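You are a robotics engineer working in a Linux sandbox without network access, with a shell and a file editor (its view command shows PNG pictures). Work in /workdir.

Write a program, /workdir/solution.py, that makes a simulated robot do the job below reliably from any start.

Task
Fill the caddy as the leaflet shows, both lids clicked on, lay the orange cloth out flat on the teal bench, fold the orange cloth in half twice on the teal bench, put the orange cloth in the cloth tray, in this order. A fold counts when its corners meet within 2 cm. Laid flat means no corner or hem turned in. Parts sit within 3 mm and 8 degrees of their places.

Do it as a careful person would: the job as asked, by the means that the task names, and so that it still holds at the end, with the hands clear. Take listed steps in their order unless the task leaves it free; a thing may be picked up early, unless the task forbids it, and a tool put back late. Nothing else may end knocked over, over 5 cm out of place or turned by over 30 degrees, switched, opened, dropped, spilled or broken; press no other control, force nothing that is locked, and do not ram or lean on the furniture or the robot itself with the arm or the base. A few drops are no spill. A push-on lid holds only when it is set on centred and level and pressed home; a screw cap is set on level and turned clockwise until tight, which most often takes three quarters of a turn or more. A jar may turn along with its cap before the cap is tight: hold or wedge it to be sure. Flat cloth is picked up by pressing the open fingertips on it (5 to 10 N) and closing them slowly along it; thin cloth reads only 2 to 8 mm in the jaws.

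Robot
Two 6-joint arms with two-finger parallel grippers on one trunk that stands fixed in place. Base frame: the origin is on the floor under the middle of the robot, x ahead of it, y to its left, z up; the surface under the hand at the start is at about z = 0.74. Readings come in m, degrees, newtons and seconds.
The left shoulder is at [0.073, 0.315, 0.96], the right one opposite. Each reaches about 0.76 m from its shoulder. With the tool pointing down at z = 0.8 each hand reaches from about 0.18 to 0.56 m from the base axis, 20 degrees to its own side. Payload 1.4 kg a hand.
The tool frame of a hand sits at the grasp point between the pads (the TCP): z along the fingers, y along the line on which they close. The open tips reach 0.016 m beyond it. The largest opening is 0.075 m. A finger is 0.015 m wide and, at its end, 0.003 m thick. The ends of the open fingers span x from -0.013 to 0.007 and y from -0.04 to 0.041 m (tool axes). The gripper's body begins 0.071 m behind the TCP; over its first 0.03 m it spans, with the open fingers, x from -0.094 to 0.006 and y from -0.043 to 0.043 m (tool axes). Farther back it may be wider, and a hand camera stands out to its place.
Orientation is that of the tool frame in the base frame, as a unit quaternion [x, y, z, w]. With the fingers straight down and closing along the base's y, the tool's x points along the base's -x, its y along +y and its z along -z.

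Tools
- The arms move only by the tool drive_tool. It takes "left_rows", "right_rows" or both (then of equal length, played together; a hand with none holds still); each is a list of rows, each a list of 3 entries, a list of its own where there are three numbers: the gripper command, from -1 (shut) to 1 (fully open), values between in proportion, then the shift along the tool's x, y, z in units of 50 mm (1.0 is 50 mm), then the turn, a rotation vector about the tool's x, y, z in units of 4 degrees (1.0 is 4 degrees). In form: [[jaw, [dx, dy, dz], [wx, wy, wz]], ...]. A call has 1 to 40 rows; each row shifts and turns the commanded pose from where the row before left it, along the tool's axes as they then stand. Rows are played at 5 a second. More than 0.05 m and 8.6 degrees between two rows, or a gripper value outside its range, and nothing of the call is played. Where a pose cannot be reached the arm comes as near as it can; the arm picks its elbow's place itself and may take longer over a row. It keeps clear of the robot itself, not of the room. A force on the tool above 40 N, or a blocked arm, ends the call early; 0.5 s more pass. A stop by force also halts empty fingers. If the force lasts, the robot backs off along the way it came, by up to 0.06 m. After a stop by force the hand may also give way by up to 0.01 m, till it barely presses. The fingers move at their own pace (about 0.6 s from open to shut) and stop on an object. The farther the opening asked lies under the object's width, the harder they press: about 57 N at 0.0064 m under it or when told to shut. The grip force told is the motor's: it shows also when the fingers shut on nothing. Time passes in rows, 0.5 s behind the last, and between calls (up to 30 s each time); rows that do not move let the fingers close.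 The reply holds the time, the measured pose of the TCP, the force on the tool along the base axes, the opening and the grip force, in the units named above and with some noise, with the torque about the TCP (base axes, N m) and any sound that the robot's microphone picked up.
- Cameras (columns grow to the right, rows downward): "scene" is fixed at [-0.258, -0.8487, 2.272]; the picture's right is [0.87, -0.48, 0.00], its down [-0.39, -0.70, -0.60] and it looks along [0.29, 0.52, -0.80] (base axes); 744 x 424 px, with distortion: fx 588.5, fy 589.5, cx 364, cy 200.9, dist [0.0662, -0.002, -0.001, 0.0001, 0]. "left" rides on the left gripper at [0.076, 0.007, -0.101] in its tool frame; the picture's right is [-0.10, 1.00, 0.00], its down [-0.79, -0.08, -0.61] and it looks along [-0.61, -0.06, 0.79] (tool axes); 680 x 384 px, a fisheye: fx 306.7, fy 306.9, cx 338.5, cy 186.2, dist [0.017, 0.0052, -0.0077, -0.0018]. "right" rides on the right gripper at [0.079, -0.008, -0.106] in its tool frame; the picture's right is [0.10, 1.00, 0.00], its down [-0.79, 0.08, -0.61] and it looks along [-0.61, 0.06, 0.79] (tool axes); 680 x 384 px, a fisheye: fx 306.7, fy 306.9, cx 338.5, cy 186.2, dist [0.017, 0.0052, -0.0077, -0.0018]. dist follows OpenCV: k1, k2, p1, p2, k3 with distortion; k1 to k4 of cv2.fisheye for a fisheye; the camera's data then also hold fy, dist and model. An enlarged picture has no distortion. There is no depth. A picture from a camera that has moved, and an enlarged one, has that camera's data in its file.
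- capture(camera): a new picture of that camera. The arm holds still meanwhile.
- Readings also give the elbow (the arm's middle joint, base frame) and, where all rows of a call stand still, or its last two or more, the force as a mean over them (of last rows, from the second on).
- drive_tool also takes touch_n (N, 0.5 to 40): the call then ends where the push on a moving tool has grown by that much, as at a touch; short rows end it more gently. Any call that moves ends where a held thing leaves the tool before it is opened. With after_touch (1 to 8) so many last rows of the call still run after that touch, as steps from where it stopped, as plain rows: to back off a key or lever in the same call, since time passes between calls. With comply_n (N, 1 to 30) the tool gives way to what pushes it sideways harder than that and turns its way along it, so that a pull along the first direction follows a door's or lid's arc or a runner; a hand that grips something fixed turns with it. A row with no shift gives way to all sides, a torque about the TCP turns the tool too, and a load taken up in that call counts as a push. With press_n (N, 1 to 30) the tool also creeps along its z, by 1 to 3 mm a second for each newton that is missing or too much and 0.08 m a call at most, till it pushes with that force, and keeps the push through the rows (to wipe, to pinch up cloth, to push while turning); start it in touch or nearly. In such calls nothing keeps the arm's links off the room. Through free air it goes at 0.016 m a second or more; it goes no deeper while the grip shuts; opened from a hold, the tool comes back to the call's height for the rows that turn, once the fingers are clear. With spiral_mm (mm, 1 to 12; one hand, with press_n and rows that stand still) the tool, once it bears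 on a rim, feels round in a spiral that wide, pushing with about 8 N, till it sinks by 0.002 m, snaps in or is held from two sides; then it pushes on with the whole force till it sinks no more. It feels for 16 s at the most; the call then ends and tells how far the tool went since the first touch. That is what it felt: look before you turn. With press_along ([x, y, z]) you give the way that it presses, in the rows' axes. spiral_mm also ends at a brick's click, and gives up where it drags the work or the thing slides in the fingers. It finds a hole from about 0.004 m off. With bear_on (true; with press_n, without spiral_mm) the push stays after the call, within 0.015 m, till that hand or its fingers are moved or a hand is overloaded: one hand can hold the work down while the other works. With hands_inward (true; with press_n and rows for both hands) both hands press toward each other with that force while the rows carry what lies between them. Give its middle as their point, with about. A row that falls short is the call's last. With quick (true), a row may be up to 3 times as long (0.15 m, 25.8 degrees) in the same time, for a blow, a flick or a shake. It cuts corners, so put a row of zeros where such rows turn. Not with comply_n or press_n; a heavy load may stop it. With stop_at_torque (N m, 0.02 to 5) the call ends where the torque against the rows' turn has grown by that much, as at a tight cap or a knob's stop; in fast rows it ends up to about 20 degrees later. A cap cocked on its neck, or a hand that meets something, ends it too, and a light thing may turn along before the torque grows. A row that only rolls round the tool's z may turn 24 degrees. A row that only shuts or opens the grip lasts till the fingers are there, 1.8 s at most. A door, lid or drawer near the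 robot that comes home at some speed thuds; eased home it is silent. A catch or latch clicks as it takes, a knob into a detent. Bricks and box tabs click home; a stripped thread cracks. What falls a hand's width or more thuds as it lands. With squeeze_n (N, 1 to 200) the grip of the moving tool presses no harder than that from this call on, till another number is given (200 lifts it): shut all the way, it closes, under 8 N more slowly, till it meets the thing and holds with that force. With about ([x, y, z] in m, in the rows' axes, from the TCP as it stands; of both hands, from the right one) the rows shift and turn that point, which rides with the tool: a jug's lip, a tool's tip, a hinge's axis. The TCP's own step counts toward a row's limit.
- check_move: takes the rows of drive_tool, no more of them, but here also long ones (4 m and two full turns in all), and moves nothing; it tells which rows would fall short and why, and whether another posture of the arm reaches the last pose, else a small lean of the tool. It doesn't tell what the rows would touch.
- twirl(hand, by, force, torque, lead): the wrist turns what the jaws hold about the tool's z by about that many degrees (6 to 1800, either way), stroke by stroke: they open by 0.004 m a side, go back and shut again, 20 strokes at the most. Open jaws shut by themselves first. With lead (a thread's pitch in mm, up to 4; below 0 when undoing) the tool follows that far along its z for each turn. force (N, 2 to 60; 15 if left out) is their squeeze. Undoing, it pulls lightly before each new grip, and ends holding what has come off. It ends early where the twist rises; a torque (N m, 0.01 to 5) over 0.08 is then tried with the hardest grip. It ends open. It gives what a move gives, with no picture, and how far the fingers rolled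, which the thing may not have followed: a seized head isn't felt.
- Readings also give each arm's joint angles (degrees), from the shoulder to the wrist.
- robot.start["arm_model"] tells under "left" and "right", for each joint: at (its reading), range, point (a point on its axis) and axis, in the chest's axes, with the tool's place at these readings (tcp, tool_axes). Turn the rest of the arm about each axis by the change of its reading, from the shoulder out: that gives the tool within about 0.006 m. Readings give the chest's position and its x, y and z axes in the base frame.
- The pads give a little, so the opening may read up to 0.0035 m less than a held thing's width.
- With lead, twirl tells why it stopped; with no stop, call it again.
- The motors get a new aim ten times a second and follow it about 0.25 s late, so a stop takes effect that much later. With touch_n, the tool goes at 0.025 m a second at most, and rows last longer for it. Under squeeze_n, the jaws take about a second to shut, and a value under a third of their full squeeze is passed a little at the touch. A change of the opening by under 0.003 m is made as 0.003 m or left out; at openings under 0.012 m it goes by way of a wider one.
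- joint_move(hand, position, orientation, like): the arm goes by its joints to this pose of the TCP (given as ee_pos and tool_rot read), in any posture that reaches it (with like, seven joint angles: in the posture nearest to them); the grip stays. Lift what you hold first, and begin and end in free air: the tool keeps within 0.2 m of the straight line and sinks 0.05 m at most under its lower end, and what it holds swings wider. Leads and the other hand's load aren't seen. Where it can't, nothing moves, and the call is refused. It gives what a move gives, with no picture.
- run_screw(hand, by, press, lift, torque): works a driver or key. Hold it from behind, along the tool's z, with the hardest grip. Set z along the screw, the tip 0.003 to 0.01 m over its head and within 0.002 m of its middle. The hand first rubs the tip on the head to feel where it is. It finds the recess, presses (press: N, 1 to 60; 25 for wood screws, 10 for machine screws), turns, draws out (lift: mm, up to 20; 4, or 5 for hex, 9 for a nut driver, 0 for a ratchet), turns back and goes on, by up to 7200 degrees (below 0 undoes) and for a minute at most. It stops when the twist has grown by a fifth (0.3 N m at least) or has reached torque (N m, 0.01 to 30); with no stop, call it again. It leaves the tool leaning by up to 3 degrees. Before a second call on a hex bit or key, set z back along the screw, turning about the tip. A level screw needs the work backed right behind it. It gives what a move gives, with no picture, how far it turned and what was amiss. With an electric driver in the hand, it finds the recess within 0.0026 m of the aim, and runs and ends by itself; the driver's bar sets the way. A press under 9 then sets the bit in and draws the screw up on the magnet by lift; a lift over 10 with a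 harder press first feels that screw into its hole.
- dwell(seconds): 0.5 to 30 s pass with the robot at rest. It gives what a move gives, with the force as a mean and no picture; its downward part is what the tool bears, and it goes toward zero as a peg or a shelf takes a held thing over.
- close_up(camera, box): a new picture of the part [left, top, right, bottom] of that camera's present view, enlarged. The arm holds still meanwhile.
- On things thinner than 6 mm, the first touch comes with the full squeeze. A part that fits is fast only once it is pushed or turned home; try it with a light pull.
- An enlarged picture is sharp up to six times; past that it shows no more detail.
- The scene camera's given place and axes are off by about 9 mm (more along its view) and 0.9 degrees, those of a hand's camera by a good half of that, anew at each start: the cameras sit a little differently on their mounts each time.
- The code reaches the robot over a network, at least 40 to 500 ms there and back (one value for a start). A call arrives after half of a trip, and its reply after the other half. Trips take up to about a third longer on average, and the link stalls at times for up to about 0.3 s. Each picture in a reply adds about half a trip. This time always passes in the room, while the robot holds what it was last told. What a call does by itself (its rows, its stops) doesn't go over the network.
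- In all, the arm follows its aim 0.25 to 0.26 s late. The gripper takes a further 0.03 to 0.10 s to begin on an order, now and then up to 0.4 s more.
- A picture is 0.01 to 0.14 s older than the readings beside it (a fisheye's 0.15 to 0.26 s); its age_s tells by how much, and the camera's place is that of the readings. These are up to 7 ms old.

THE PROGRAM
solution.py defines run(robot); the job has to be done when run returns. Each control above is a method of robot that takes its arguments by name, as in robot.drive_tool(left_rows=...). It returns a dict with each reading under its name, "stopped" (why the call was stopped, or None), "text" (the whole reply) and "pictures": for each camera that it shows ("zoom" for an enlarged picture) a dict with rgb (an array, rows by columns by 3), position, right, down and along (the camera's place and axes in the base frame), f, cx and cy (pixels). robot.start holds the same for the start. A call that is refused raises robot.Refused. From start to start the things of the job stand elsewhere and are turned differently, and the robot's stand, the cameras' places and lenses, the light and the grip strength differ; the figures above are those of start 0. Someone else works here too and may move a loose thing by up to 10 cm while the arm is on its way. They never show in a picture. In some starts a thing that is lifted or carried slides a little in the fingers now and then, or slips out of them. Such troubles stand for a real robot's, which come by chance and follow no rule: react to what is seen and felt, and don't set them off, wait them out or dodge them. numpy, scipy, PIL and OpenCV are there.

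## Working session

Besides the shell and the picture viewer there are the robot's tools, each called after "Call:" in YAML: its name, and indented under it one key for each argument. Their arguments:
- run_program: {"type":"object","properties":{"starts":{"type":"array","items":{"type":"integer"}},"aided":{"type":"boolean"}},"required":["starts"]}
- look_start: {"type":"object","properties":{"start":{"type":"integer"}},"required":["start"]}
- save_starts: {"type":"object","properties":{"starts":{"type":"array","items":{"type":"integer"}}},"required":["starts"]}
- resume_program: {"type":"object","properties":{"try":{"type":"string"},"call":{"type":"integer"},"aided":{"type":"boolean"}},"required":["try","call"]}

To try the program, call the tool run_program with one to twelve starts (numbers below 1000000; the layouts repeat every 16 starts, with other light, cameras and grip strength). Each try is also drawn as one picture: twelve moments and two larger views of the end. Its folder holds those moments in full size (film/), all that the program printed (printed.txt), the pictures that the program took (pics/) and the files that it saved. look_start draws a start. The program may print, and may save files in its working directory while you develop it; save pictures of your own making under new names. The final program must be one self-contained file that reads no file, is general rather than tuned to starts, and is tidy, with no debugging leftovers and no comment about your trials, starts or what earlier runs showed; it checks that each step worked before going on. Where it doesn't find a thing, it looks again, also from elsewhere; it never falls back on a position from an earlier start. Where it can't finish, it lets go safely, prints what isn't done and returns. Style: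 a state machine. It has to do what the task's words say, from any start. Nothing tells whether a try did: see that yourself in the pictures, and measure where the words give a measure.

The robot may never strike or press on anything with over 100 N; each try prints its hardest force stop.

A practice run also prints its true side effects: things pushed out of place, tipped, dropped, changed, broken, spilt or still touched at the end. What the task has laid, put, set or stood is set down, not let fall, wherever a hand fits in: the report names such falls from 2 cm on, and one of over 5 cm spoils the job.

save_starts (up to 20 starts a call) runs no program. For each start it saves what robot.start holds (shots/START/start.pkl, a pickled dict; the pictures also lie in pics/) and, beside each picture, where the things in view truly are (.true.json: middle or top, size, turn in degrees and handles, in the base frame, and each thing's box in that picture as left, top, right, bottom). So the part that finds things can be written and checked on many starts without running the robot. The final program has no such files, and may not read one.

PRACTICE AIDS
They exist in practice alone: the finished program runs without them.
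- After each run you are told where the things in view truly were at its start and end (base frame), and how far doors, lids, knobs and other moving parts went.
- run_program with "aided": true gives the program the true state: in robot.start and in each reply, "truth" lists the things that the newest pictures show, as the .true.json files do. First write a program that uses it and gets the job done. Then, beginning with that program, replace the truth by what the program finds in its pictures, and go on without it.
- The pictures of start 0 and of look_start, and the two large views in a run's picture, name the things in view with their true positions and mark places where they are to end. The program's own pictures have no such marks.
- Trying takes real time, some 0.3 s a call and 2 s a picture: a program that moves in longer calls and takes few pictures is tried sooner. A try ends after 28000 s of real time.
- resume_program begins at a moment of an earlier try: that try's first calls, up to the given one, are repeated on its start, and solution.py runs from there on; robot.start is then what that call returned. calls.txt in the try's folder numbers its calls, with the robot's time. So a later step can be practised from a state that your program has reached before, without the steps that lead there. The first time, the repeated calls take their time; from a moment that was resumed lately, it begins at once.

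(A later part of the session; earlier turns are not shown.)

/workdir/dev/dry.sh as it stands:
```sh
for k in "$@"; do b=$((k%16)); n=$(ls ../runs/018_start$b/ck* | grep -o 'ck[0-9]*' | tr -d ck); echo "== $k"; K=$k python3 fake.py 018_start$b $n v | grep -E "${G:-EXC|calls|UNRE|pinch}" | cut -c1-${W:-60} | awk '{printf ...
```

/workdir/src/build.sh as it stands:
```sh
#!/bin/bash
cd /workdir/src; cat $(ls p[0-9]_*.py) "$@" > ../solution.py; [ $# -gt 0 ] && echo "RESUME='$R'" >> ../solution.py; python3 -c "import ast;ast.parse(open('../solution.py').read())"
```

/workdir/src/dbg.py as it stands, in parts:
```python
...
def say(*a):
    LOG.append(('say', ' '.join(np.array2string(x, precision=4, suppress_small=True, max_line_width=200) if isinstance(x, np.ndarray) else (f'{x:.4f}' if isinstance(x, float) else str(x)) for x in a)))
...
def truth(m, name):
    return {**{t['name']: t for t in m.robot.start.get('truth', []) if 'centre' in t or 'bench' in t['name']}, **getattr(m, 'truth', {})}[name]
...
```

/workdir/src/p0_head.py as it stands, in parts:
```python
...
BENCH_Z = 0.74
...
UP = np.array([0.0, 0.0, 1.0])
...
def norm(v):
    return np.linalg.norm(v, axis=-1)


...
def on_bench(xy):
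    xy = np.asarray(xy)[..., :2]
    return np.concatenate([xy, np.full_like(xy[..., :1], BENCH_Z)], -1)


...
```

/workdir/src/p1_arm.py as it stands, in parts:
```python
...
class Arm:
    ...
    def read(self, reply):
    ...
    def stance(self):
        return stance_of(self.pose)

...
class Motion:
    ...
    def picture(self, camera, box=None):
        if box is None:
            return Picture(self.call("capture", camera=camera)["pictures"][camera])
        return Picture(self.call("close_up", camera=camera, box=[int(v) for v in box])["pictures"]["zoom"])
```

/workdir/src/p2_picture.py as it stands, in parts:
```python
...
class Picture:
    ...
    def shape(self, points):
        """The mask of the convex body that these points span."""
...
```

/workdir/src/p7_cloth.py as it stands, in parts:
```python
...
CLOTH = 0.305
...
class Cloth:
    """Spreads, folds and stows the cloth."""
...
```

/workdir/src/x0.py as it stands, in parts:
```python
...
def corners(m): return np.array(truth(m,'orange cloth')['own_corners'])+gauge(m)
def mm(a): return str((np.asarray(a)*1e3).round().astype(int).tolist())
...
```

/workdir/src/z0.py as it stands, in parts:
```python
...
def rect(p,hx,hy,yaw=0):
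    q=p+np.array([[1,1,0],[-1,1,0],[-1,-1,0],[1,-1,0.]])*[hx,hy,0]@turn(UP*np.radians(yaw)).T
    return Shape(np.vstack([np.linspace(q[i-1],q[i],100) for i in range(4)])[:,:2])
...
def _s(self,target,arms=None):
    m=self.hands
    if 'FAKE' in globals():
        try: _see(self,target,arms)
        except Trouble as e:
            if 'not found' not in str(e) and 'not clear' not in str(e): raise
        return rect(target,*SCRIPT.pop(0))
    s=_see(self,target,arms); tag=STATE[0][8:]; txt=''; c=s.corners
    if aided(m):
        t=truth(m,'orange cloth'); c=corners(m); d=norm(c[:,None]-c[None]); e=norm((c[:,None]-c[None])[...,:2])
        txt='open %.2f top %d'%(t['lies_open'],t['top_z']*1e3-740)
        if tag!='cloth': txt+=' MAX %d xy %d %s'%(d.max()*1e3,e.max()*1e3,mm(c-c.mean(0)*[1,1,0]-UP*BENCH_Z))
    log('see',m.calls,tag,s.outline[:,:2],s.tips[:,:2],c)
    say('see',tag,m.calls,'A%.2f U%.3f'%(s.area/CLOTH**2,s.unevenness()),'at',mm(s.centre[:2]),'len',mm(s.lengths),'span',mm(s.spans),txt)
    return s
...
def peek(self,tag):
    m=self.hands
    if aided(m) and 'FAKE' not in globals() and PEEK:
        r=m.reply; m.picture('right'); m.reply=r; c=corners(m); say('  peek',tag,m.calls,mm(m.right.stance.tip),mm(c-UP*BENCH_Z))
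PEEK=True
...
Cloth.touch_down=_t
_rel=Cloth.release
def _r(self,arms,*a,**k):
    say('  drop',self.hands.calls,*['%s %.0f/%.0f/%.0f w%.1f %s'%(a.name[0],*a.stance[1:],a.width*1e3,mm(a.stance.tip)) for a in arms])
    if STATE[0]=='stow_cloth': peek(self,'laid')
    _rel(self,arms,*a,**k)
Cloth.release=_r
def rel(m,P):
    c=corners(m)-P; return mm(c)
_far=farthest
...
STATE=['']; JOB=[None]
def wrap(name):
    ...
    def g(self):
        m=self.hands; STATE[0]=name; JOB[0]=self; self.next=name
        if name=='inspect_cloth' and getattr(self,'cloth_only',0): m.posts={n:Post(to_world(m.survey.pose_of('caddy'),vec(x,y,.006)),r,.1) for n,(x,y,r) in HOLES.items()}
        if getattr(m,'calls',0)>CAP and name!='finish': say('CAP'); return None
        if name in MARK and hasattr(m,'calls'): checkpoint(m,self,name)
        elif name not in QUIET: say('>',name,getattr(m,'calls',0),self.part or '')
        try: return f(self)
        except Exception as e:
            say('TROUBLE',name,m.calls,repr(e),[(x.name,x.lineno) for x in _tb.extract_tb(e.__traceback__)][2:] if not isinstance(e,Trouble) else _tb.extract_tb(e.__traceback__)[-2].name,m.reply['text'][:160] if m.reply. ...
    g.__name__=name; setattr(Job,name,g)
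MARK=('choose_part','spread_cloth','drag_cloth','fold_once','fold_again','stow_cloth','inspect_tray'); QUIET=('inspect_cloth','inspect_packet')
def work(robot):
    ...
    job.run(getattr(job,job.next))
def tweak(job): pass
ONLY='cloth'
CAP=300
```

```bash
cd /workdir/src; python3 - <<'E'
s=open('z0.py').read()
s=s.replace("""        r=m.reply; m.picture('right'); m.reply=r; c=corners(m); say('  peek',tag,m.calls,mm(m.right.stance.tip),mm(c-UP*BENCH_Z))""",
"""        r=m.reply; m.picture('right'); m.reply=r; c=corners(m)[getattr(m,'order',slice(None))]; say('  peek',tag,m.calls,mm(m.right.stance.tip),mm(c-on_bench(m.right.stance.tip)))""")
s=s.replace("""        t=truth(m,'orange cloth'); c=corners(m); d=""","""        t=truth(m,'orange cloth'); c=corners(m)
        if tag=='cloth' and s.area>.9*CLOTH**2: m.order=[int(np.argmin(norm((c-k)[:,:2]))) for k in s.corners]
        c=c[getattr(m,'order',slice(None))]; d=""")
s=s.replace("""'span',mm(s.spans),txt)""","""'blunt',mm(s.bluntness),txt)""")
s=s.replace("def rel(m,P):\n    c=corners(m)-P;","def rel(m,P):\n    c=corners(m)[getattr(m,'order',slice(None))]-P;")
s=s.replace("_rel=Cloth.release","""_ho=Cloth.hoist
def _h(self,*a):
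    _ho(self,*a)
    if STATE[0]=='fold_once': peek(self,'hung')
Cloth.hoist=_h
_sh=Cloth.shut
def _sh2(self,*a):
    _sh(self,*a)
    if STATE[0]=='stow_cloth': say('  shut w%.1f %.0f/%.0f/%.0f'%(self.right.width*1e3,*self.right.stance[1:])); peek(self,'pinched')
Cloth.shut=_sh2
_rel=Cloth.release""")
s=s.replace("    if STATE[0]=='stow_cloth': peek(self,'laid')","    if STATE[0]=='stow_cloth' or STATE[0]=='fold_once': peek(self,'laid')")
s=s.replace("        if getattr(m,'calls',0)>CAP and name!='finish': say('CAP'); return None","""        if getattr(m,'calls',0)>CAP and self.steps_done<2 and name!='finish': say('CAP'); return None
        if ONCE and name in('inspect_cloth','finish') and self.visits['fold_once',None]: return None""")
s=s.replace("'spread_cloth','drag_cloth','fold_once'","'spread_cloth','drag_cloth','scrape_corner','fold_once'")
s=s.replace("def tweak(job): pass","""def tweak(job):
    global GRASP
    GRASP=[(.026,.044,4,.024),(.032,.05,4,.027),(.026,.044,0,.024)][int(abs(job.hands.robot.start['pictures']['scene']['position'][0])*1e4)%3]; say('variant',GRASP)
ONCE=True""").replace("CAP=300","CAP=190")
open('z0.py','w').write(s)
E
R= ./build.sh dbg.py x0.py z0.py; cd ../dev; S='[(.152,.152),(.076,.076),(.076,.076)]' XY=.44,.1 G="TROU|EXC|UNR|calls|far|done|shut" W=150 bash dry.sh 0 | tr '|' '\n'; cat > /tmp/t.py <<'E'
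def tweak(job):
    job.shape=rect(job.cloth.site,.152,.152); job.shape.bluntness[K]=.02; job.next='scrape_corner'; job.middle=job.cloth.site
K=FAKE%4
E
cd ../src; R= ./build.sh dbg.py x0.py z0.py /tmp/t.py; cd ../dev;  for k in 0 2; do S='[(.152,.152),(.076,.076),(.076,.076)]' XY=.54,.1 G="TROU|EXC|UNR|calls|done" W=150 bash dry.sh $k | tr '|' '\n'; done; cd ../src; R= ./build.sh dbg.py x0.py z0.py
```

```text
== 0
calls 58 t 143 
   far 54 held [65, 122, 25] 62/16/-35 cam [133, 141, 373] 
   far 56 held [30, 141, 25] 82/4/-35 cam [133, 141, 373] 
   far 58 held [14, 153, 24] 82/4/-35 cam [133, 141, 373] 
   shut w2.0 -0/-0/3 
 
== 0
calls 72 t 175 
 
== 2
UNREACHABLE 2 right [ 0.62223867 -0.17451152  0.91799733] 
 UNREACHABLE 6 right [ 0.63482095 -0.13571041  0.83521966] 
 UNREACHABLE 6 right [ 0.65228333 -0.13316575  0.85809173] 
 UNREACHABLE 6 right [ 0.65136837 -0.13326446  0.85652003] 
 UNREACHABLE 6 right [ 0.64996581 -0.13342235  0.8541636 ] 
 UNREACHABLE 6 right [ 0.6485271  -0.13359202  0.8518088 ] 
 UNREACHABLE 6 right [ 0.64695494 -0.13376016  0.84910522] 
 UNREACHABLE 6 right [ 0.64533949 -0.13394049  0.8463919 ] 
 UNREACHABLE 6 right [ 0.64365764 -0.13412959  0.84357923] 
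 UNREACHABLE 6 right [ 0.64187078 -0.13432281  0.84052892] 
 UNREACHABLE 6 right [ 0.64004122 -0.13452982  0.8374874 ] 
 UNREACHABLE 6 right [ 0.63812844 -0.13473436  0.83420499] 
 UNREACHABLE 6 right [ 0.63616851 -0.13495191  0.83091623] 
 UNREACHABLE 6 right [ 0.63423661 -0.13516017  0.82761984] 
 UNREACHABLE 8 right [ 0.62053119 -0.14024691  0.78839768] 
 UNREACHABLE 8 right [ 0.63939701 -0.13715812  0.80791072] 
 UNREACHABLE 8 right [ 0.63815628 -0.13668066  0.80713839] 
 UNREACHABLE 8 right [ 0.63624205 -0.13598747  0.80597495] 
 UNREACHABLE 8 right [ 0.63426431 -0.13532212  0.80480586] 
 UNREACHABLE 8 right [ 0.63222335 -0.13468492  0.80363145] 
 UNREACHABLE 8 right [ 0.63011944 -0.13407615  0.80245207] 
 UNREACHABLE 8 right [ 0.62795288 -0.13349609  0.80126806] 
 UNREACHABLE 8 right [ 0.62572399 -0.13294502  0.80007973] 
 UNREACHABLE 9 right [ 0.62346051 -0.1153789   0.85217143] 
 UNREACHABLE 9 right [ 0.62284893 -0.11541839  0.85547043] 
 UNREACHABLE 10 right [ 0.64432338 -0.12585786  0.87409492] 
 UNREACHABLE 10 right [ 0.66579784 -0.13629733  0.89271941] 
 UNREACHABLE 10 right [ 0.66364968 -0.13725651  0.88916579] 
 UNREACHABLE 10 right [ 0.66015027 -0.13878523  0.88366016] 
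 UNREACHABLE 10 right [ 0.65597476 -0.14063472  0.87677097] 
 UNREACHABLE 10 right [ 0.6512549  -0.14271954  0.86903498] 
 UNREACHABLE 10 right [ 0.64594235 -0.14506402  0.86033914] 
 UNREACHABLE 13 right [ 0.64318994 -0.12353343  0.84977216] 
 UNREACHABLE 13 right [ 0.64196306 -0.12369881  0.84793496] 
 UNREACHABLE 13 right [ 0.64008825 -0.1239589   0.84518494] 
 UNREACHABLE 13 right [ 0.63810973 -0.12422619  0.84223546] 
 UNREACHABLE 15 right [ 0.63094125 -0.12734693  0.81314411] 
 UNREACHABLE 15 right [ 0.62932293 -0.12684012  0.81197067] 
 UNREACHABLE 17 right [ 0.64686897 -0.09598595  0.89153501] 
 UNREACHABLE 33 left [0.53563367 0.14613113 0.90841062] 
 UNREACHABLE 33 left [0.55412694 0.14282581 0.92092256] 
 UNREACHABLE 33 left [0.55826921 0.14512232 0.92129882] 
 UNREACHABLE 33 left [0.56553496 0.14702038 0.92744124] 
 UNREACHABLE 33 left [0.57212211 0.14877531 0.92431377] 
 UNREACHABLE 33 left [0.57941934 0.14963062 0.92787298] 
 UNREACHABLE 33 left [0.5859763  0.15122486 0.93240837] 
 UNREACHABLE 33 left [0.59230778 0.15367454 0.93787157] 
 UNREACHABLE 33 left [0.59377601 0.15432664 0.93913636] 
 UNREACHABLE 33 left [0.59608298 0.15389089 0.94405595] 
 UNREACHABLE 33 left [0.59629982 0.15392079 0.94406193] 
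 UNREACHABLE 33 left [0.59651642 0.15395092 0.944068  ] 
 UNREACHABLE 33 left [0.59673279 0.15398128 0.94407414] 
 UNREACHABLE 33 left [0.59694893 0.15401189 0.94408036] 
 UNREACHABLE 33 left [0.59716484 0.15404273 0.94408665] 
 UNREACHABLE 33 left [0.59738051 0.1540738  0.94409303] 
 UNREACHABLE 33 left [0.59759595 0.1541051  0.94409949] 
 UNREACHABLE 33 left [0.59781116 0.15413665 0.94410602] 
 UNREACHABLE 33 left [0.59802613 0.15416843 0.94411263] 
 UNREACHABLE 33 left [0.59824087 0.15420044 0.94411932] 
 UNREACHABLE 33 left [0.59845537 0.15423269 0.94412609] 
 UNREACHABLE 33 left [0.59866964 0.15426517 0.94413293] 
 UNREACHABLE 33 left [0.59888367 0.15429789 0.94413985] 
 UNREACHABLE 33 right [ 0.57421954 -0.14470658  0.92514494] 
 UNREACHABLE 33 right [ 0.58054067 -0.14534254  0.93049285] 
 UNREACHABLE 33 right [ 0.58679406 -0.14643401  0.93629781] 
 UNREACHABLE 33 right [ 0.59228689 -0.14666655  0.94032347] 
 UNREACHABLE 33 right [ 0.59843549 -0.14771897  0.94504088] 
 UNREACHABLE 33 right [ 0.60438843 -0.14963955  0.95048055] 
 UNREACHABLE 33 right [ 0.60809807 -0.15153854  0.94942093] 
 UNREACHABLE 33 right [ 0.61320516 -0.15165799  0.96375118] 
 UNREACHABLE 33 right [ 0.61859429 -0.15212356  0.96809395] 
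 UNREACHABLE 33 right [ 0.6238151  -0.15270171  0.97258312] 
 UNREACHABLE 33 right [ 0.62097579 -0.13119495  0.97128487] 
 UNREACHABLE 33 right [ 0.62100693 -0.12826866  0.95249119] 
 UNREACHABLE 33 right [ 0.62045751 -0.12581875  0.94495195] 
 UNREACHABLE 33 right [ 0.6200318  -0.1240327   0.93819629] 
 UNREACHABLE 33 right [ 0.61973241 -0.12284691  0.9322846 ] 
 UNREACHABLE 33 right [ 0.61955523 -0.1221931   0.9272721 ] 
 UNREACHABLE 33 right [ 0.61948925 -0.12199901  0.92320814] 
 UNREACHABLE 33 right [ 0.61951652 -0.12218921  0.92013558] 
 UNREACHABLE 33 right [ 0.61961219 -0.12268589  0.91809019] 
 UNREACHABLE 33 right [ 0.61974466 -0.12340976  0.91710008] 
 UNREACHABLE 33 right [ 0.61987581 -0.12428089  0.91718525] 
 UNREACHABLE 33 right [ 0.61996137 -0.12521969  0.91835719] 
 UNREACHABLE 33 right [ 0.61995142 -0.12614776  0.92061851] 
 UNREACHABLE 33 right [ 0.61979085 -0.12698878  0.92396273] 
 UNREACHABLE 33 right [ 0.61942013 -0.12766941  0.9283741 ] 
 UNREACHABLE 34 left [0.59909747 0.15433084 0.94414684] 
 UNREACHABLE 34 left [0.59931103 0.15436403 0.94415391] 
 UNREACHABLE 34 left [0.59952435 0.15439745 0.94416106] 
 UNREACHABLE 34 left [0.59973743 0.15443111 0.94416829] 
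 UNREACHABLE 34 left [0.59994647 0.15444274 0.94417116] 
 UNREACHABLE 34 left [0.59938884 0.15943837 0.94284256] 
 UNREACHABLE 34 left [0.59959666 0.15939295 0.94286039] 
 UNREACHABLE 34 left [0.59980562 0.15934718 0.94288134] 
 UNREACHABLE 34 left [0.60001569 0.15930105 0.94290542] 
 UNREACHABLE 34 left [0.60022687 0.15925455 0.94293261] 
 UNREACHABLE 34 left [0.60043913 0.15920765 0.94296292] 
 UNREACHABLE 34 left [0.60065246 0.15916035 0.94299634] 
 UNREACHABLE 34 left [0.60086685 0.15911265 0.94303289] 
 UNREACHABLE 34 left [0.60108227 0.15906451 0.94307254] 
 UNREACHABLE 34 left [0.60129872 0.15901594 0.94311531] 
 UNREACHABLE 34 left [0.60151617 0.15896691 0.9431612 ] 
 UNREACHABLE 34 left [0.60173461 0.15891743 0.94321019] 
 UNREACHABLE 34 left [0.60195402 0.15886746 0.94326229] 
 UNREACHABLE 34 left [0.60217439 0.15881701 0.9433175 ] 
 UNREACHABLE 34 left [0.6023957  0.15876606 0.94337581] 
 UNREACHABLE 34 left [0.60261793 0.1587146  0.94343722] 
 UNREACHABLE 34 left [0.60284107 0.15866262 0.94350173] 
 UNREACHABLE 34 left [0.60306511 0.1586101  0.94356934] 
 UNREACHABLE 34 left [0.60321495 0.15857478 0.94361614] 
 UNREACHABLE 34 left [0.60329002 0.15855703 0.94364005] 
 UNREACHABLE 34 left [0.60329002 0.15855703 0.94364005] 
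 UNREACHABLE 34 right [ 0.61877598 -0.12812008  0.93382754] 
 UNREACHABLE 34 right [ 0.61779219 -0.12827577  0.9402887 ] 
 UNREACHABLE 34 right [ 0.61640055 -0.12807673  0.94771407] 
 UNREACHABLE 34 right [ 0.61453176 -0.12746908  0.95605124] 
 UNREACHABLE 34 right [ 0.61322788 -0.12705081  0.96081018] 
 UNREACHABLE 34 right [ 0.61809664 -0.14721469  0.94575576] 
 UNREACHABLE 34 right [ 0.61897587 -0.14793018  0.93796269] 
 UNREACHABLE 34 right [ 0.61941642 -0.14822444  0.93110497] 
 UNREACHABLE 34 right [ 0.619493   -0.14815149  0.92523388] 
 UNREACHABLE 34 right [ 0.61927904 -0.14777167  0.92039174] 
 UNREACHABLE 34 right [ 0.61884567 -0.14715104  0.91661162] 
 UNREACHABLE 34 right [ 0.61826076 -0.14636069  0.91391726] 
 UNREACHABLE 34 right [ 0.61758804 -0.14547601  0.91232295] 
 UNREACHABLE 34 right [ 0.61688627 -0.14457582  0.91183364] 
 UNREACHABLE 34 right [ 0.61620853 -0.14374154  0.91244503] 
 UNREACHABLE 34 right [ 0.61560159 -0.14305624  0.91414383] 
 UNREACHABLE 34 right [ 0.61510542 -0.14260372  0.91690807] 
 UNREACHABLE 34 right [ 0.61475274 -0.14246754  0.92070751] 
 UNREACHABLE 34 right [ 0.61456875 -0.14273008  0.9255041 ] 
 UNREACHABLE 34 right [ 0.61457096 -0.1434716   0.93125248] 
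 UNREACHABLE 34 right [ 0.6147691  -0.14476932  0.93790062] 
 UNREACHABLE 34 right [ 0.61516518 -0.14669659  0.94539045] 
 UNREACHABLE 34 right [ 0.61575362 -0.14932205  0.95365847] 
 UNREACHABLE 34 right [ 0.61624671 -0.1514917   0.95956932] 
 UNREACHABLE 34 right [ 0.61652153 -0.1527089   0.96263652] 
 UNREACHABLE 34 right [ 0.61652153 -0.1527089   0.96263652] 
 UNREACHABLE 35 left [0.59177017 0.1554599  0.93822698] 
 UNREACHABLE 35 left [0.58025033 0.15236276 0.93281392] 
 UNREACHABLE 35 left [0.56873048 0.14926563 0.92740086] 
 UNREACHABLE 35 left [0.55721063 0.1461685  0.9219878 ] 
 UNREACHABLE 35 left [0.54569078 0.14307136 0.91657473] 
 UNREACHABLE 35 left [0.5473936  0.14344273 0.91579957] 
 UNREACHABLE 35 left [0.54997756 0.14405341 0.91494557] 
 UNREACHABLE 35 left [0.55259163 0.14474512 0.9144622 ] 
 UNREACHABLE 35 left [0.55522845 0.14553632 0.91434875] 
 UNREACHABLE 35 left [0.55787955 0.14644509 0.91460355] 
 UNREACHABLE 35 left [0.56883802 0.14678257 0.90939038] 
 UNREACHABLE 35 left [0.57483595 0.14662217 0.90728219] 
 UNREACHABLE 35 left [0.56318203 0.15470496 0.90083622] 
 UNREACHABLE 35 left [0.55550065 0.15480583 0.89353594] 
 UNREACHABLE 35 left [0.55105263 0.15417195 0.89111209] 
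 UNREACHABLE 35 left [0.54670081 0.15369331 0.88913273] 
 UNREACHABLE 35 left [0.54246384 0.1533438  0.88760074] 
 UNREACHABLE 35 left [0.5383587  0.15309611 0.88651751] 
 UNREACHABLE 35 left [0.53440055 0.15292185 0.88588292] 
 UNREACHABLE 35 right [ 0.61189471 -0.15220462  0.96016987] 
 UNREACHABLE 35 right [ 0.60726788 -0.15170033  0.95770322] 
 UNREACHABLE 35 right [ 0.60264105 -0.15119605  0.95523656] 
 UNREACHABLE 35 right [ 0.59801422 -0.15069176  0.95276991] 
 UNREACHABLE 35 right [ 0.5933874  -0.15018748  0.95030326] 
 UNREACHABLE 35 right [ 0.59322339 -0.15008917  0.94839121] 
 UNREACHABLE 35 right [ 0.59294812 -0.15003089  0.9457527 ] 
 UNREACHABLE 35 right [ 0.59264132 -0.15008793  0.943387  ] 
 UNREACHABLE 35 right [ 0.59230653 -0.15026962  0.94129053] 
 UNREACHABLE 35 right [ 0.59194676 -0.15058524  0.9394591 ] 
 UNREACHABLE 35 right [ 0.59151664 -0.15090431  0.93747598] 
 UNREACHABLE 35 right [ 0.5854072  -0.13340849  0.92922502] 
 UNREACHABLE 35 right [ 0.58420411 -0.13257602  0.92266075] 
 UNREACHABLE 35 right [ 0.58084235 -0.13161098  0.93166432] 
 UNREACHABLE 35 right [ 0.57588623 -0.13129568  0.92886715] 
 UNREACHABLE 35 right [ 0.57215986 -0.1311197   0.92635485] 
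 UNREACHABLE 41 right [ 0.51869873 -0.06031635  0.83967784] 
 UNREACHABLE 41 right [ 0.52211124 -0.05690159  0.83846762] 
 UNREACHABLE 41 right [ 0.52537391 -0.05346928  0.83735023] 
 UNREACHABLE 41 right [ 0.52842679 -0.04910163  0.84259276] 
 UNREACHABLE 42 right [ 0.53153171 -0.04500293  0.84073877] 
 UNREACHABLE 42 right [ 0.534566   -0.04078399  0.83920127] 
 UNREACHABLE 42 right [ 0.54371286 -0.02423488  0.82820688] 
 UNREACHABLE 42 right [ 0.54519702 -0.01776294  0.8267634 ] 
 UNREACHABLE 42 right [ 0.54661772 -0.01125114  0.82538018] 
 UNREACHABLE 42 right [0.53217717 0.0801856  0.80641041] 
 UNREACHABLE 42 right [0.5291549  0.08894682 0.80548602] 
 calls 59 t 165 
 TROUBLE fold_again 85 Trouble('the upper half of the cloth has not turned over cleanly') fold_again  
 
```

Call:
run_program:
  starts: [0,16,2,18,4,20,8,24,12,28,15,31]
  aided: true

```text
start 0: the program ran to its end; ended at 569 s after 193 calls; force stops 0; side effects: none; picture: runs/102_start0/film.png
truly, at the start (base frame, m): blue pump dispenser middle [0.301, 0.291, 0.777], turned 115.0 degrees; white swab tube middle [0.367, 0.352, 0.779], turned 116.0 degrees; yellow cleaner dropper middle [0.385, 0.423, 0.785], turned -160.0 degrees; red dust blower middle [0.371, 0.285, 0.79], turned 88.0 degrees; steel dispenser lid middle [0.235, 0.328, 0.747], turned -95.0 degrees; green tube lid middle [0.36, 0.19, 0.747], turned -172.0 degrees; orange cloth middle [0.378, -0.047, 0.756], its own corners [[0.403, -0.012, 0.741], [0.451, -0.062, 0.741], [0.28, -0.117, 0.741], [0.263, 0.033, 0.743]], 31% lying open; teal bench top [0.49, 0.1, 0.74], turned -90.0 degrees; cloth tray top [0.385, -0.3, 0.744], turned -90.0 degrees; cleaning caddy middle [0.485, 0.36, 0.753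], turned -90.0 degrees; cloth tray middle [0.385, -0.3, 0.752], turned -90.0 degrees
truly, at the end (base frame, m): blue pump dispenser middle [0.301, 0.291, 0.777], turned 115.0 degrees; white swab tube middle [0.367, 0.352, 0.779], turned 116.0 degrees; yellow cleaner dropper middle [0.385, 0.423, 0.785], turned -160.0 degrees; red dust blower middle [0.428, 0.277, 0.768], turned 86.0 degrees; steel dispenser lid middle [0.235, 0.328, 0.747], turned -95.0 degrees; green tube lid middle [0.36, 0.19, 0.747], turned -172.0 degrees; orange cloth middle [0.428, 0.013, 0.741], its own corners [[0.57, -0.147, 0.741], [0.276, -0.113, 0.741], [0.285, 0.184, 0.745], [0.598, 0.155, 0.742]], 97% lying open; teal bench top [0.49, 0.1, 0.74], turned -90.0 degrees; cloth tray top [0.385, -0.3, 0.744], turned -90.0 degrees; cloth tray middle [0.385, -0.3, 0.752], turned -90.0 degrees; cleaning caddy middle [0.485, 0.36, 0.753], turned -90.0 degrees; leaflet middle [0.657, 0.419, 0.873], turned -84.0 degrees
spread_cloth: the cloth is not in the fingers

start 16: the program ran to its end; ended at 455 s after 197 calls; force stops 0; side effects: none; picture: runs/102_start16/film.png
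truly, at the start (base frame, m): blue pump dispenser middle [0.301, 0.291, 0.777], turned 115.0 degrees; white swab tube middle [0.367, 0.352, 0.779], turned 116.0 degrees; yellow cleaner dropper middle [0.385, 0.423, 0.785], turned -160.0 degrees; red dust blower middle [0.371, 0.285, 0.79], turned 88.0 degrees; steel dispenser lid middle [0.235, 0.328, 0.747], turned -95.0 degrees; green tube lid middle [0.36, 0.19, 0.747], turned -172.0 degrees; orange cloth middle [0.378, -0.047, 0.756], its own corners [[0.403, -0.012, 0.741], [0.451, -0.062, 0.741], [0.28, -0.117, 0.741], [0.263, 0.033, 0.743]], 31% lying open; teal bench top [0.49, 0.1, 0.74], turned -90.0 degrees; cloth tray top [0.385, -0.3, 0.744], turned -90.0 degrees; cleaning caddy middle [0.485, 0.36, 0.753], turned -90.0 degrees; leaflet middle [0.657, 0.419, 0.873], turned -84.0 degrees; cloth tray middle [0.385, -0.3, 0.752], turned -90.0 degrees
truly, at the end (base frame, m): blue pump dispenser middle [0.301, 0.291, 0.777], turned 115.0 degrees; white swab tube middle [0.367, 0.352, 0.779], turned 116.0 degrees; yellow cleaner dropper middle [0.385, 0.423, 0.785], turned -160.0 degrees; red dust blower middle [0.371, 0.285, 0.79], turned 88.0 degrees; steel dispenser lid middle [0.235, 0.328, 0.747], turned -95.0 degrees; green tube lid middle [0.36, 0.19, 0.747], turned -172.0 degrees; orange cloth middle [0.47, 0.008, 0.741], its own corners [[0.331, 0.176, 0.745], [0.302, -0.129, 0.742], [0.612, -0.157, 0.745], [0.643, 0.15, 0.745]], 98% lying open; teal bench top [0.49, 0.1, 0.74], turned -90.0 degrees; cloth tray top [0.385, -0.3, 0.744], turned -90.0 degrees; cloth tray middle [0.385, -0.3, 0.752], turned -90.0 degrees; cleaning caddy middle [0.485, 0.36, 0.753], turned -90.0 degrees; leaflet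 middle [0.657, 0.419, 0.873], turned -84.0 degrees
spread_cloth: the cloth is not in the fingers
spread_cloth: the cloth is not in the fingers

start 2: the program ran to its end; ended at 406 s after 182 calls; force stops 0; side effects: none; picture: runs/102_start2/film.png
truly, at the start (base frame, m): blue pump dispenser middle [0.413, 0.322, 0.777], turned -68.0 degrees; white swab tube middle [0.389, 0.248, 0.779], turned -22.0 degrees; yellow cleaner dropper middle [0.452, 0.469, 0.785], turned -152.0 degrees; red dust blower middle [0.48, 0.157, 0.79], turned -32.0 degrees; steel dispenser lid middle [0.352, 0.42, 0.747], turned -159.0 degrees; green tube lid middle [0.309, 0.345, 0.747], turned 142.0 degrees; orange cloth middle [0.433, -0.058, 0.758], its own corners [[0.456, -0.034, 0.741], [0.484, -0.102, 0.741], [0.317, -0.062, 0.741], [0.383, 0.083, 0.742]], 31% lying open; teal bench top [0.54, 0.05, 0.74], turned -90.0 degrees; cloth tray top [0.435, -0.35, 0.744], turned -90.0 degrees; cleaning caddy middle [0.535, 0.31, 0.753], turned -90.0 degrees; cloth tray middle [0.435, -0.35, 0.752], turned -90.0 degrees; leaflet middle [0.71, 0.327, 0.873], turned -91.0 degrees
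truly, at the end (base frame, m): blue pump dispenser middle [0.413, 0.322, 0.777], turned -68.0 degrees; white swab tube middle [0.389, 0.248, 0.779], turned -22.0 degrees; yellow cleaner dropper middle [0.452, 0.469, 0.785], turned -152.0 degrees; red dust blower middle [0.48, 0.157, 0.79], turned -32.0 degrees; steel dispenser lid middle [0.352, 0.42, 0.747], turned -159.0 degrees; green tube lid middle [0.309, 0.345, 0.747], turned 142.0 degrees; orange cloth middle [0.434, -0.336, 0.747], its own corners [[0.508, -0.255, 0.745], [0.507, -0.255, 0.746], [0.503, -0.256, 0.748], [0.509, -0.284, 0.749]], 27% lying open; teal bench top [0.54, 0.05, 0.74], turned -90.0 degrees; cloth tray top [0.435, -0.35, 0.744], turned -90.0 degrees; cloth tray middle [0.435, -0.35, 0.752], turned -90.0 degrees; cleaning caddy middle [0.535, 0.31, 0.753], turned -90.0 degrees

start 18: the program ran to its end; ended at 425 s after 183 calls; force stops 0; side effects: none; picture: runs/102_start18/film.png
truly, at the start (base frame, m): blue pump dispenser middle [0.413, 0.322, 0.777], turned -68.0 degrees; white swab tube middle [0.389, 0.248, 0.779], turned -22.0 degrees; yellow cleaner dropper middle [0.452, 0.469, 0.785], turned -152.0 degrees; red dust blower middle [0.48, 0.157, 0.79], turned -32.0 degrees; steel dispenser lid middle [0.352, 0.42, 0.747], turned -159.0 degrees; green tube lid middle [0.309, 0.345, 0.747], turned 142.0 degrees; orange cloth middle [0.433, -0.058, 0.758], its own corners [[0.456, -0.034, 0.741], [0.484, -0.102, 0.741], [0.317, -0.062, 0.741], [0.383, 0.083, 0.742]], 31% lying open; teal bench top [0.54, 0.05, 0.74], turned -90.0 degrees; cloth tray top [0.435, -0.35, 0.744], turned -90.0 degrees; cleaning caddy middle [0.535, 0.31, 0.753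], turned -90.0 degrees; leaflet middle [0.71, 0.327, 0.873], turned -91.0 degrees; cloth tray middle [0.435, -0.35, 0.752], turned -90.0 degrees
truly, at the end (base frame, m): blue pump dispenser middle [0.413, 0.322, 0.777], turned -68.0 degrees; white swab tube middle [0.389, 0.248, 0.779], turned -22.0 degrees; yellow cleaner dropper middle [0.452, 0.469, 0.785], turned -152.0 degrees; red dust blower middle [0.48, 0.157, 0.79], turned -32.0 degrees; steel dispenser lid middle [0.352, 0.42, 0.747], turned -159.0 degrees; green tube lid middle [0.309, 0.345, 0.747], turned 142.0 degrees; orange cloth middle [0.428, -0.347, 0.747], its own corners [[0.49, -0.265, 0.745], [0.494, -0.264, 0.745], [0.493, -0.265, 0.747], [0.502, -0.282, 0.749]], 27% lying open; teal bench top [0.54, 0.05, 0.74], turned -90.0 degrees; cloth tray top [0.435, -0.35, 0.744], turned -90.0 degrees; cloth tray middle [0.435, -0.35, 0.752], turned -90.0 degrees; cleaning caddy middle [0.535, 0.31, 0.753], turned -90.0 degrees

start 4: the program ran to its end; ended at 550 s after 227 calls; force stops 0; side effects: none; picture: runs/102_start4/film.png
truly, at the start (base frame, m): blue pump dispenser middle [0.353, 0.221, 0.777], turned -99.0 degrees; white swab tube middle [0.337, 0.405, 0.779], turned -62.0 degrees; yellow cleaner dropper middle [0.336, 0.497, 0.785], turned -129.0 degrees; red dust blower middle [0.235, 0.38, 0.79], turned -4.0 degrees; steel dispenser lid middle [0.251, 0.295, 0.747], turned -146.0 degrees; green tube lid middle [0.488, 0.452, 0.747], turned 153.0 degrees; orange cloth middle [0.409, -0.073, 0.757], its own corners [[0.433, -0.067, 0.741], [0.447, -0.13, 0.74], [0.293, -0.056, 0.741], [0.367, 0.072, 0.742]], 31% lying open; teal bench top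 [0.49, 0.05, 0.74], turned -90.0 degrees; cloth tray top [0.385, -0.35, 0.744], turned -90.0 degrees; cleaning caddy middle [0.485, 0.31, 0.753], turned -90.0 degrees; cloth tray middle [0.385, -0.35, 0.752], turned -90.0 degrees; leaflet middle [0.649, 0.372, 0.873], turned -93.0 degrees
truly, at the end (base frame, m): blue pump dispenser middle [0.353, 0.221, 0.777], turned -99.0 degrees; white swab tube middle [0.337, 0.405, 0.779], turned -62.0 degrees; yellow cleaner dropper middle [0.336, 0.497, 0.785], turned -129.0 degrees; red dust blower middle [0.235, 0.38, 0.79], turned -4.0 degrees; steel dispenser lid middle [0.251, 0.295, 0.747], turned -146.0 degrees; green tube lid middle [0.488, 0.452, 0.747], turned 153.0 degrees; orange cloth middle [0.381, -0.36, 0.748], its own corners [[0.441, -0.271, 0.753], [0.449, -0.285, 0.753], [0.452, -0.288, 0.753], [0.44, -0.271, 0.745]], 26% lying open; teal bench top [0.49, 0.05, 0.74], turned -90.0 degrees; cloth tray top [0.385, -0.35, 0.744], turned -90.0 degrees; cloth tray middle [0.385, -0.35, 0.752], turned -90.0 degrees; cleaning caddy middle [0.485, 0.31, 0.753], turned -90.0 degrees; leaflet middle [0.649, 0.372, 0.873], turned -93.0 degrees
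spread_cloth: the cloth is not in the fingers
spread_cloth: the cloth is not in the fingers
spread_cloth: the cloth is not in the fingers

start 20: the program ran to its end; ended at 506 s after 204 calls; force stops 0; side effects: none; picture: runs/102_start20/film.png
truly, at the start (base frame, m): blue pump dispenser middle [0.353, 0.221, 0.777], turned -99.0 degrees; white swab tube middle [0.337, 0.405, 0.779], turned -62.0 degrees; yellow cleaner dropper middle [0.336, 0.497, 0.785], turned -129.0 degrees; red dust blower middle [0.235, 0.38, 0.79], turned -4.0 degrees; steel dispenser lid middle [0.251, 0.295, 0.747], turned -146.0 degrees; green tube lid middle [0.488, 0.452, 0.747], turned 153.0 degrees; orange cloth middle [0.409, -0.073, 0.757], its own corners [[0.433, -0.067, 0.741], [0.447, -0.13, 0.74], [0.293, -0.056, 0.741], [0.367, 0.072, 0.742]], 31% lying open; teal bench top [0.49, 0.05, 0.74], turned -90.0 degrees; cloth tray top [0.385, -0.35, 0.744], turned -90.0 degrees; cleaning caddy middle [0.485, 0.31, 0.753], turned -90.0 degrees; leaflet middle [0.649, 0.372, 0.873], turned -93.0 degrees; cloth tray middle [0.385, -0.35, 0.752], turned -90.0 degrees
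truly, at the end (base frame, m): blue pump dispenser middle [0.353, 0.221, 0.777], turned -98.0 degrees; white swab tube middle [0.337, 0.405, 0.779], turned -62.0 degrees; red dust blower middle [0.235, 0.38, 0.79], turned -4.0 degrees; steel dispenser lid middle [0.251, 0.295, 0.747], turned -146.0 degrees; orange cloth middle [0.261, -0.082, 0.755], its own corners [[0.28, -0.132, 0.761], [0.277, -0.183, 0.741], [0.234, 0.112, 0.756], [0.346, -0.15, 0.741]], 25% lying open; teal bench top [0.49, 0.05, 0.74], turned -90.0 degrees; cloth tray top [0.385, -0.35, 0.744], turned -90.0 degrees; cloth tray middle [0.385, -0.35, 0.752], turned -90.0 degrees; cleaning caddy middle [0.485, 0.31, 0.753], turned -90.0 degrees
spread_cloth: the cloth is not in the fingers
spread_cloth: the cloth is not in the fingers
spread_cloth: the cloth is not in the fingers

start 8: the program ran to its end; ended at 574 s after 243 calls; force stops 0; side effects: none; picture: runs/102_start8/film.png
truly, at the start (base frame, m): blue pump dispenser middle [0.388, 0.235, 0.777], turned -68.0 degrees; white swab tube middle [0.254, 0.307, 0.779], turned 134.0 degrees; yellow cleaner dropper middle [0.346, 0.366, 0.785], turned -122.0 degrees; red dust blower middle [0.467, 0.152, 0.79], turned 127.0 degrees; steel dispenser lid middle [0.299, 0.154, 0.747], turned 71.0 degrees; green tube lid middle [0.482, 0.479, 0.747], turned 112.0 degrees; orange cloth middle [0.379, -0.032, 0.758], its own corners [[0.409, -0.001, 0.741], [0.431, -0.084, 0.74], [0.26, -0.059, 0.741], [0.309, 0.101, 0.743]], 31% lying open; teal bench top [0.49, 0.05, 0.74], turned -90.0 degrees; cloth tray top [0.385, -0.35, 0.744], turned -90.0 degrees; cleaning caddy middle [0.485, 0.31, 0.753], turned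 -90.0 degrees; cloth tray middle [0.385, -0.35, 0.752], turned -90.0 degrees; leaflet middle [0.674, 0.42, 0.873], turned -92.0 degrees
truly, at the end (base frame, m): blue pump dispenser middle [0.388, 0.235, 0.777], turned -68.0 degrees; white swab tube middle [0.254, 0.307, 0.779], turned 134.0 degrees; yellow cleaner dropper middle [0.346, 0.366, 0.785], turned -122.0 degrees; red dust blower middle [0.467, 0.152, 0.79], turned 128.0 degrees; steel dispenser lid middle [0.299, 0.154, 0.747], turned 71.0 degrees; green tube lid middle [0.482, 0.479, 0.747], turned 112.0 degrees; orange cloth middle [0.391, -0.339, 0.748], its own corners [[0.467, -0.258, 0.745], [0.465, -0.257, 0.745], [0.458, -0.259, 0.758], [0.464, -0.289, 0.751]], 28% lying open; teal bench top [0.49, 0.05, 0.74], turned -90.0 degrees; cloth tray top [0.385, -0.35, 0.744], turned -90.0 degrees; cloth tray middle [0.385, -0.35, 0.752], turned -90.0 degrees; cleaning caddy middle [0.485, 0.31, 0.753], turned -90.0 degrees; leaflet middle [0.674, 0.42, 0.873], turned -92.0 degrees

start 24: the program ran to its end; ended at 569 s after 227 calls; force stops 0; side effects: none; picture: runs/102_start24/film.png
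truly, at the start (base frame, m): blue pump dispenser middle [0.388, 0.235, 0.777], turned -68.0 degrees; white swab tube middle [0.254, 0.307, 0.779], turned 134.0 degrees; yellow cleaner dropper middle [0.346, 0.366, 0.785], turned -122.0 degrees; red dust blower middle [0.467, 0.152, 0.79], turned 127.0 degrees; steel dispenser lid middle [0.299, 0.154, 0.747], turned 71.0 degrees; green tube lid middle [0.482, 0.479, 0.747], turned 112.0 degrees; orange cloth middle [0.379, -0.032, 0.758], its own corners [[0.409, -0.001, 0.741], [0.431, -0.084, 0.74], [0.26, -0.059, 0.741], [0.309, 0.101, 0.743]], 31% lying open; teal bench top [0.49, 0.05, 0.74], turned -90.0 degrees; cloth tray top [0.385, -0.35, 0.744], turned -90.0 degrees; cleaning caddy middle [0.485, 0.31, 0.753], turned -90.0 degrees; cloth tray middle [0.385, -0.35, 0.752], turned -90.0 degrees; leaflet middle [0.674, 0.42, 0.873], turned -92.0 degrees
truly, at the end (base frame, m): blue pump dispenser middle [0.388, 0.235, 0.777], turned -68.0 degrees; white swab tube middle [0.254, 0.307, 0.779], turned 134.0 degrees; yellow cleaner dropper middle [0.346, 0.366, 0.785], turned -122.0 degrees; red dust blower middle [0.467, 0.152, 0.79], turned 127.0 degrees; steel dispenser lid middle [0.299, 0.154, 0.747], turned 71.0 degrees; green tube lid middle [0.482, 0.479, 0.747], turned 112.0 degrees; orange cloth middle [0.38, -0.335, 0.748], its own corners [[0.451, -0.251, 0.761], [0.437, -0.287, 0.752], [0.457, -0.259, 0.749], [0.451, -0.253, 0.759]], 28% lying open; teal bench top [0.49, 0.05, 0.74], turned -90.0 degrees; cloth tray top [0.385, -0.35, 0.744], turned -90.0 degrees; cloth tray middle [0.385, -0.35, 0.752], turned -90.0 degrees; cleaning caddy middle [0.485, 0.31, 0.753], turned -90.0 degrees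; leaflet middle [0.674, 0.42, 0.873], turned -92.0 degrees

start 12: the program ran to its end; ended at 314 s after 153 calls; force stops 0; side effects: none; picture: runs/102_start12/film.png
truly, at the start (base frame, m): blue pump dispenser middle [0.287, 0.403, 0.777], turned 1.0 degrees; white swab tube middle [0.476, 0.091, 0.779], turned -144.0 degrees; yellow cleaner dropper middle [0.287, 0.254, 0.785], turned 0.0 degrees; red dust blower middle [0.446, 0.199, 0.79], turned -69.0 degrees; steel dispenser lid middle [0.358, 0.328, 0.747], turned -155.0 degrees; green tube lid middle [0.465, 0.405, 0.747], turned 152.0 degrees; orange cloth middle [0.415, -0.126, 0.756], its own corners [[0.437, -0.106, 0.749], [0.487, -0.173, 0.74], [0.288, -0.174, 0.741], [0.343, 0.011, 0.742]], 33% lying open; teal bench top [0.54, 0.0, 0.74], turned -90.0 degrees; cloth tray top [0.435, -0.4, 0.744], turned -90.0 degrees; cleaning caddy middle [0.535, 0.26, 0.753], turned -90.0 degrees; cloth tray middle [0.435, -0.4, 0.752], turned -90.0 degrees
truly, at the end (base frame, m): blue pump dispenser middle [0.287, 0.403, 0.777], turned 1.0 degrees; white swab tube middle [0.527, 0.079, 0.753], turned -101.0 degrees; yellow cleaner dropper middle [0.287, 0.254, 0.785], turned 0.0 degrees; red dust blower middle [0.446, 0.199, 0.79], turned -69.0 degrees; steel dispenser lid middle [0.358, 0.328, 0.747], turned -155.0 degrees; green tube lid middle [0.465, 0.405, 0.747], turned 152.0 degrees; orange cloth middle [0.437, -0.404, 0.747], its own corners [[0.511, -0.323, 0.745], [0.509, -0.335, 0.746], [0.51, -0.336, 0.747], [0.504, -0.324, 0.746]], 26% lying open; teal bench top [0.54, 0.0, 0.74], turned -90.0 degrees; cloth tray top [0.435, -0.4, 0.744], turned -90.0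 degrees; cloth tray middle [0.435, -0.4, 0.752], turned -90.0 degrees; cleaning caddy middle [0.535, 0.26, 0.753], turned -90.0 degrees; leaflet middle [0.693, 0.371, 0.873], turned -91.0 degrees

start 28: the program ran to its end; ended at 539 s after 228 calls; force stops 0; side effects: none; picture: runs/102_start28/film.png
truly, at the start (base frame, m): blue pump dispenser middle [0.287, 0.403, 0.777], turned 1.0 degrees; white swab tube middle [0.476, 0.091, 0.779], turned -144.0 degrees; yellow cleaner dropper middle [0.287, 0.254, 0.785], turned 0.0 degrees; red dust blower middle [0.446, 0.199, 0.79], turned -69.0 degrees; steel dispenser lid middle [0.358, 0.328, 0.747], turned -155.0 degrees; green tube lid middle [0.465, 0.405, 0.747], turned 152.0 degrees; orange cloth middle [0.415, -0.126, 0.756], its own corners [[0.437, -0.106, 0.749], [0.487, -0.173, 0.74], [0.288, -0.174, 0.741], [0.343, 0.011, 0.742]], 33% lying open; teal bench top [0.54, 0.0, 0.74], turned -90.0 degrees; cloth tray top [0.435, -0.4, 0.744], turned -90.0 degrees; cleaning caddy middle [0.535, 0.26, 0.753], turned -90.0 degrees; cloth tray middle [0.435, -0.4, 0.752], turned -90.0 degrees; leaflet middle [0.693, 0.371, 0.873], turned -91.0 degrees
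truly, at the end (base frame, m): blue pump dispenser middle [0.287, 0.403, 0.777], turned 1.0 degrees; white swab tube middle [0.434, 0.113, 0.753], turned -117.0 degrees; yellow cleaner dropper middle [0.287, 0.254, 0.785], turned 0.0 degrees; red dust blower middle [0.446, 0.199, 0.79], turned -69.0 degrees; steel dispenser lid middle [0.358, 0.328, 0.747], turned -155.0 degrees; green tube lid middle [0.465, 0.405, 0.747], turned 152.0 degrees; orange cloth middle [0.436, -0.404, 0.747], its own corners [[0.502, -0.33, 0.755], [0.504, -0.325, 0.745], [0.501, -0.324, 0.756], [0.501, -0.331, 0.754]], 26% lying open; teal bench top [0.54, 0.0, 0.74], turned -90.0 degrees; cloth tray top [0.435, -0.4, 0.744], turned -90.0 degrees; cloth tray middle [0.435, -0.4, 0.752], turned -90.0 degrees; cleaning caddy middle [0.535, 0.26, 0.753], turned -90.0 degrees; leaflet middle [0.693, 0.371, 0.873], turned -91.0 degrees

start 15: the program ran to its end; ended at 428 s after 190 calls; force stops 0; side effects: none; picture: runs/102_start15/film.png
truly, at the start (base frame, m): blue pump dispenser middle [0.392, 0.356, 0.777], turned -26.0 degrees; white swab tube middle [0.351, 0.418, 0.779], turned 91.0 degrees; yellow cleaner dropper middle [0.483, 0.571, 0.785], turned 5.0 degrees; red dust blower middle [0.448, 0.204, 0.79], turned -113.0 degrees; steel dispenser lid middle [0.279, 0.338, 0.747], turned -62.0 degrees; green tube lid middle [0.328, 0.493, 0.747], turned 177.0 degrees; orange cloth middle [0.458, -0.008, 0.756], its own corners [[0.499, 0.055, 0.741], [0.535, -0.02, 0.741], [0.359, -0.071, 0.741], [0.341, 0.103, 0.743]], 34% lying open; teal bench top [0.49, 0.1, 0.74], turned -90.0 degrees; cloth tray top [0.385, -0.3, 0.744], turned -90.0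 degrees; cleaning caddy middle [0.485, 0.36, 0.753], turned -90.0 degrees; cloth tray middle [0.385, -0.3, 0.752], turned -90.0 degrees; leaflet middle [0.68, 0.434, 0.873], turned -91.0 degrees
truly, at the end (base frame, m): blue pump dispenser middle [0.392, 0.356, 0.777], turned -26.0 degrees; white swab tube middle [0.351, 0.418, 0.779], turned 91.0 degrees; yellow cleaner dropper middle [0.483, 0.571, 0.785], turned 5.0 degrees; red dust blower middle [0.448, 0.204, 0.79], turned -113.0 degrees; steel dispenser lid middle [0.279, 0.338, 0.747], turned -62.0 degrees; green tube lid middle [0.328, 0.493, 0.747], turned 177.0 degrees; orange cloth middle [0.395, -0.303, 0.747], its own corners [[0.468, -0.227, 0.746], [0.462, -0.232, 0.758], [0.472, -0.238, 0.756], [0.469, -0.228, 0.745]], 26% lying open; teal bench top [0.49, 0.1, 0.74], turned -90.0 degrees; cloth tray top [0.385, -0.3, 0.744], turned -90.0 degrees; cloth tray middle [0.385, -0.3, 0.752], turned -90.0 degrees; cleaning caddy middle [0.485, 0.36, 0.753], turned -90.0 degrees; leaflet middle [0.68, 0.434, 0.873], turned -91.0 degrees

start 31: the program ran to its end; ended at 447 s after 197 calls; force stops 0; side effects: none; picture: runs/102_start31/film.png
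truly, at the start (base frame, m): blue pump dispenser middle [0.392, 0.356, 0.777], turned -26.0 degrees; white swab tube middle [0.351, 0.418, 0.779], turned 91.0 degrees; yellow cleaner dropper middle [0.483, 0.571, 0.785], turned 5.0 degrees; red dust blower middle [0.448, 0.204, 0.79], turned -113.0 degrees; steel dispenser lid middle [0.279, 0.338, 0.747], turned -62.0 degrees; green tube lid middle [0.328, 0.493, 0.747], turned 177.0 degrees; orange cloth middle [0.458, -0.008, 0.756], its own corners [[0.499, 0.055, 0.741], [0.535, -0.02, 0.741], [0.359, -0.071, 0.741], [0.341, 0.103, 0.743]], 34% lying open; teal bench top [0.49, 0.1, 0.74], turned -90.0 degrees; cloth tray top [0.385, -0.3, 0.744], turned -90.0 degrees; cleaning caddy middle [0.485, 0.36, 0.753], turned -90.0 degrees; cloth tray middle [0.385, -0.3, 0.752], turned -90.0 degrees; leaflet middle [0.68, 0.434, 0.873], turned -91.0 degrees
truly, at the end (base frame, m): blue pump dispenser middle [0.392, 0.356, 0.777], turned -26.0 degrees; white swab tube middle [0.351, 0.418, 0.779], turned 91.0 degrees; yellow cleaner dropper middle [0.483, 0.571, 0.785], turned 5.0 degrees; red dust blower middle [0.448, 0.204, 0.79], turned -113.0 degrees; steel dispenser lid middle [0.279, 0.338, 0.747], turned -62.0 degrees; green tube lid middle [0.328, 0.493, 0.747], turned 177.0 degrees; orange cloth middle [0.387, -0.301, 0.747], its own corners [[0.464, -0.223, 0.745], [0.46, -0.224, 0.746], [0.456, -0.221, 0.75], [0.456, -0.237, 0.755]], 25% lying open; teal bench top [0.49, 0.1, 0.74], turned -90.0 degrees; cloth tray top [0.385, -0.3, 0.744], turned -90.0 degrees; cloth tray middle [0.385, -0.3, 0.752], turned -90.0 degrees; cleaning caddy middle [0.485, 0.36, 0.753], turned -90.0 degrees; leaflet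 middle [0.68, 0.434, 0.873], turned -91.0 degrees
```

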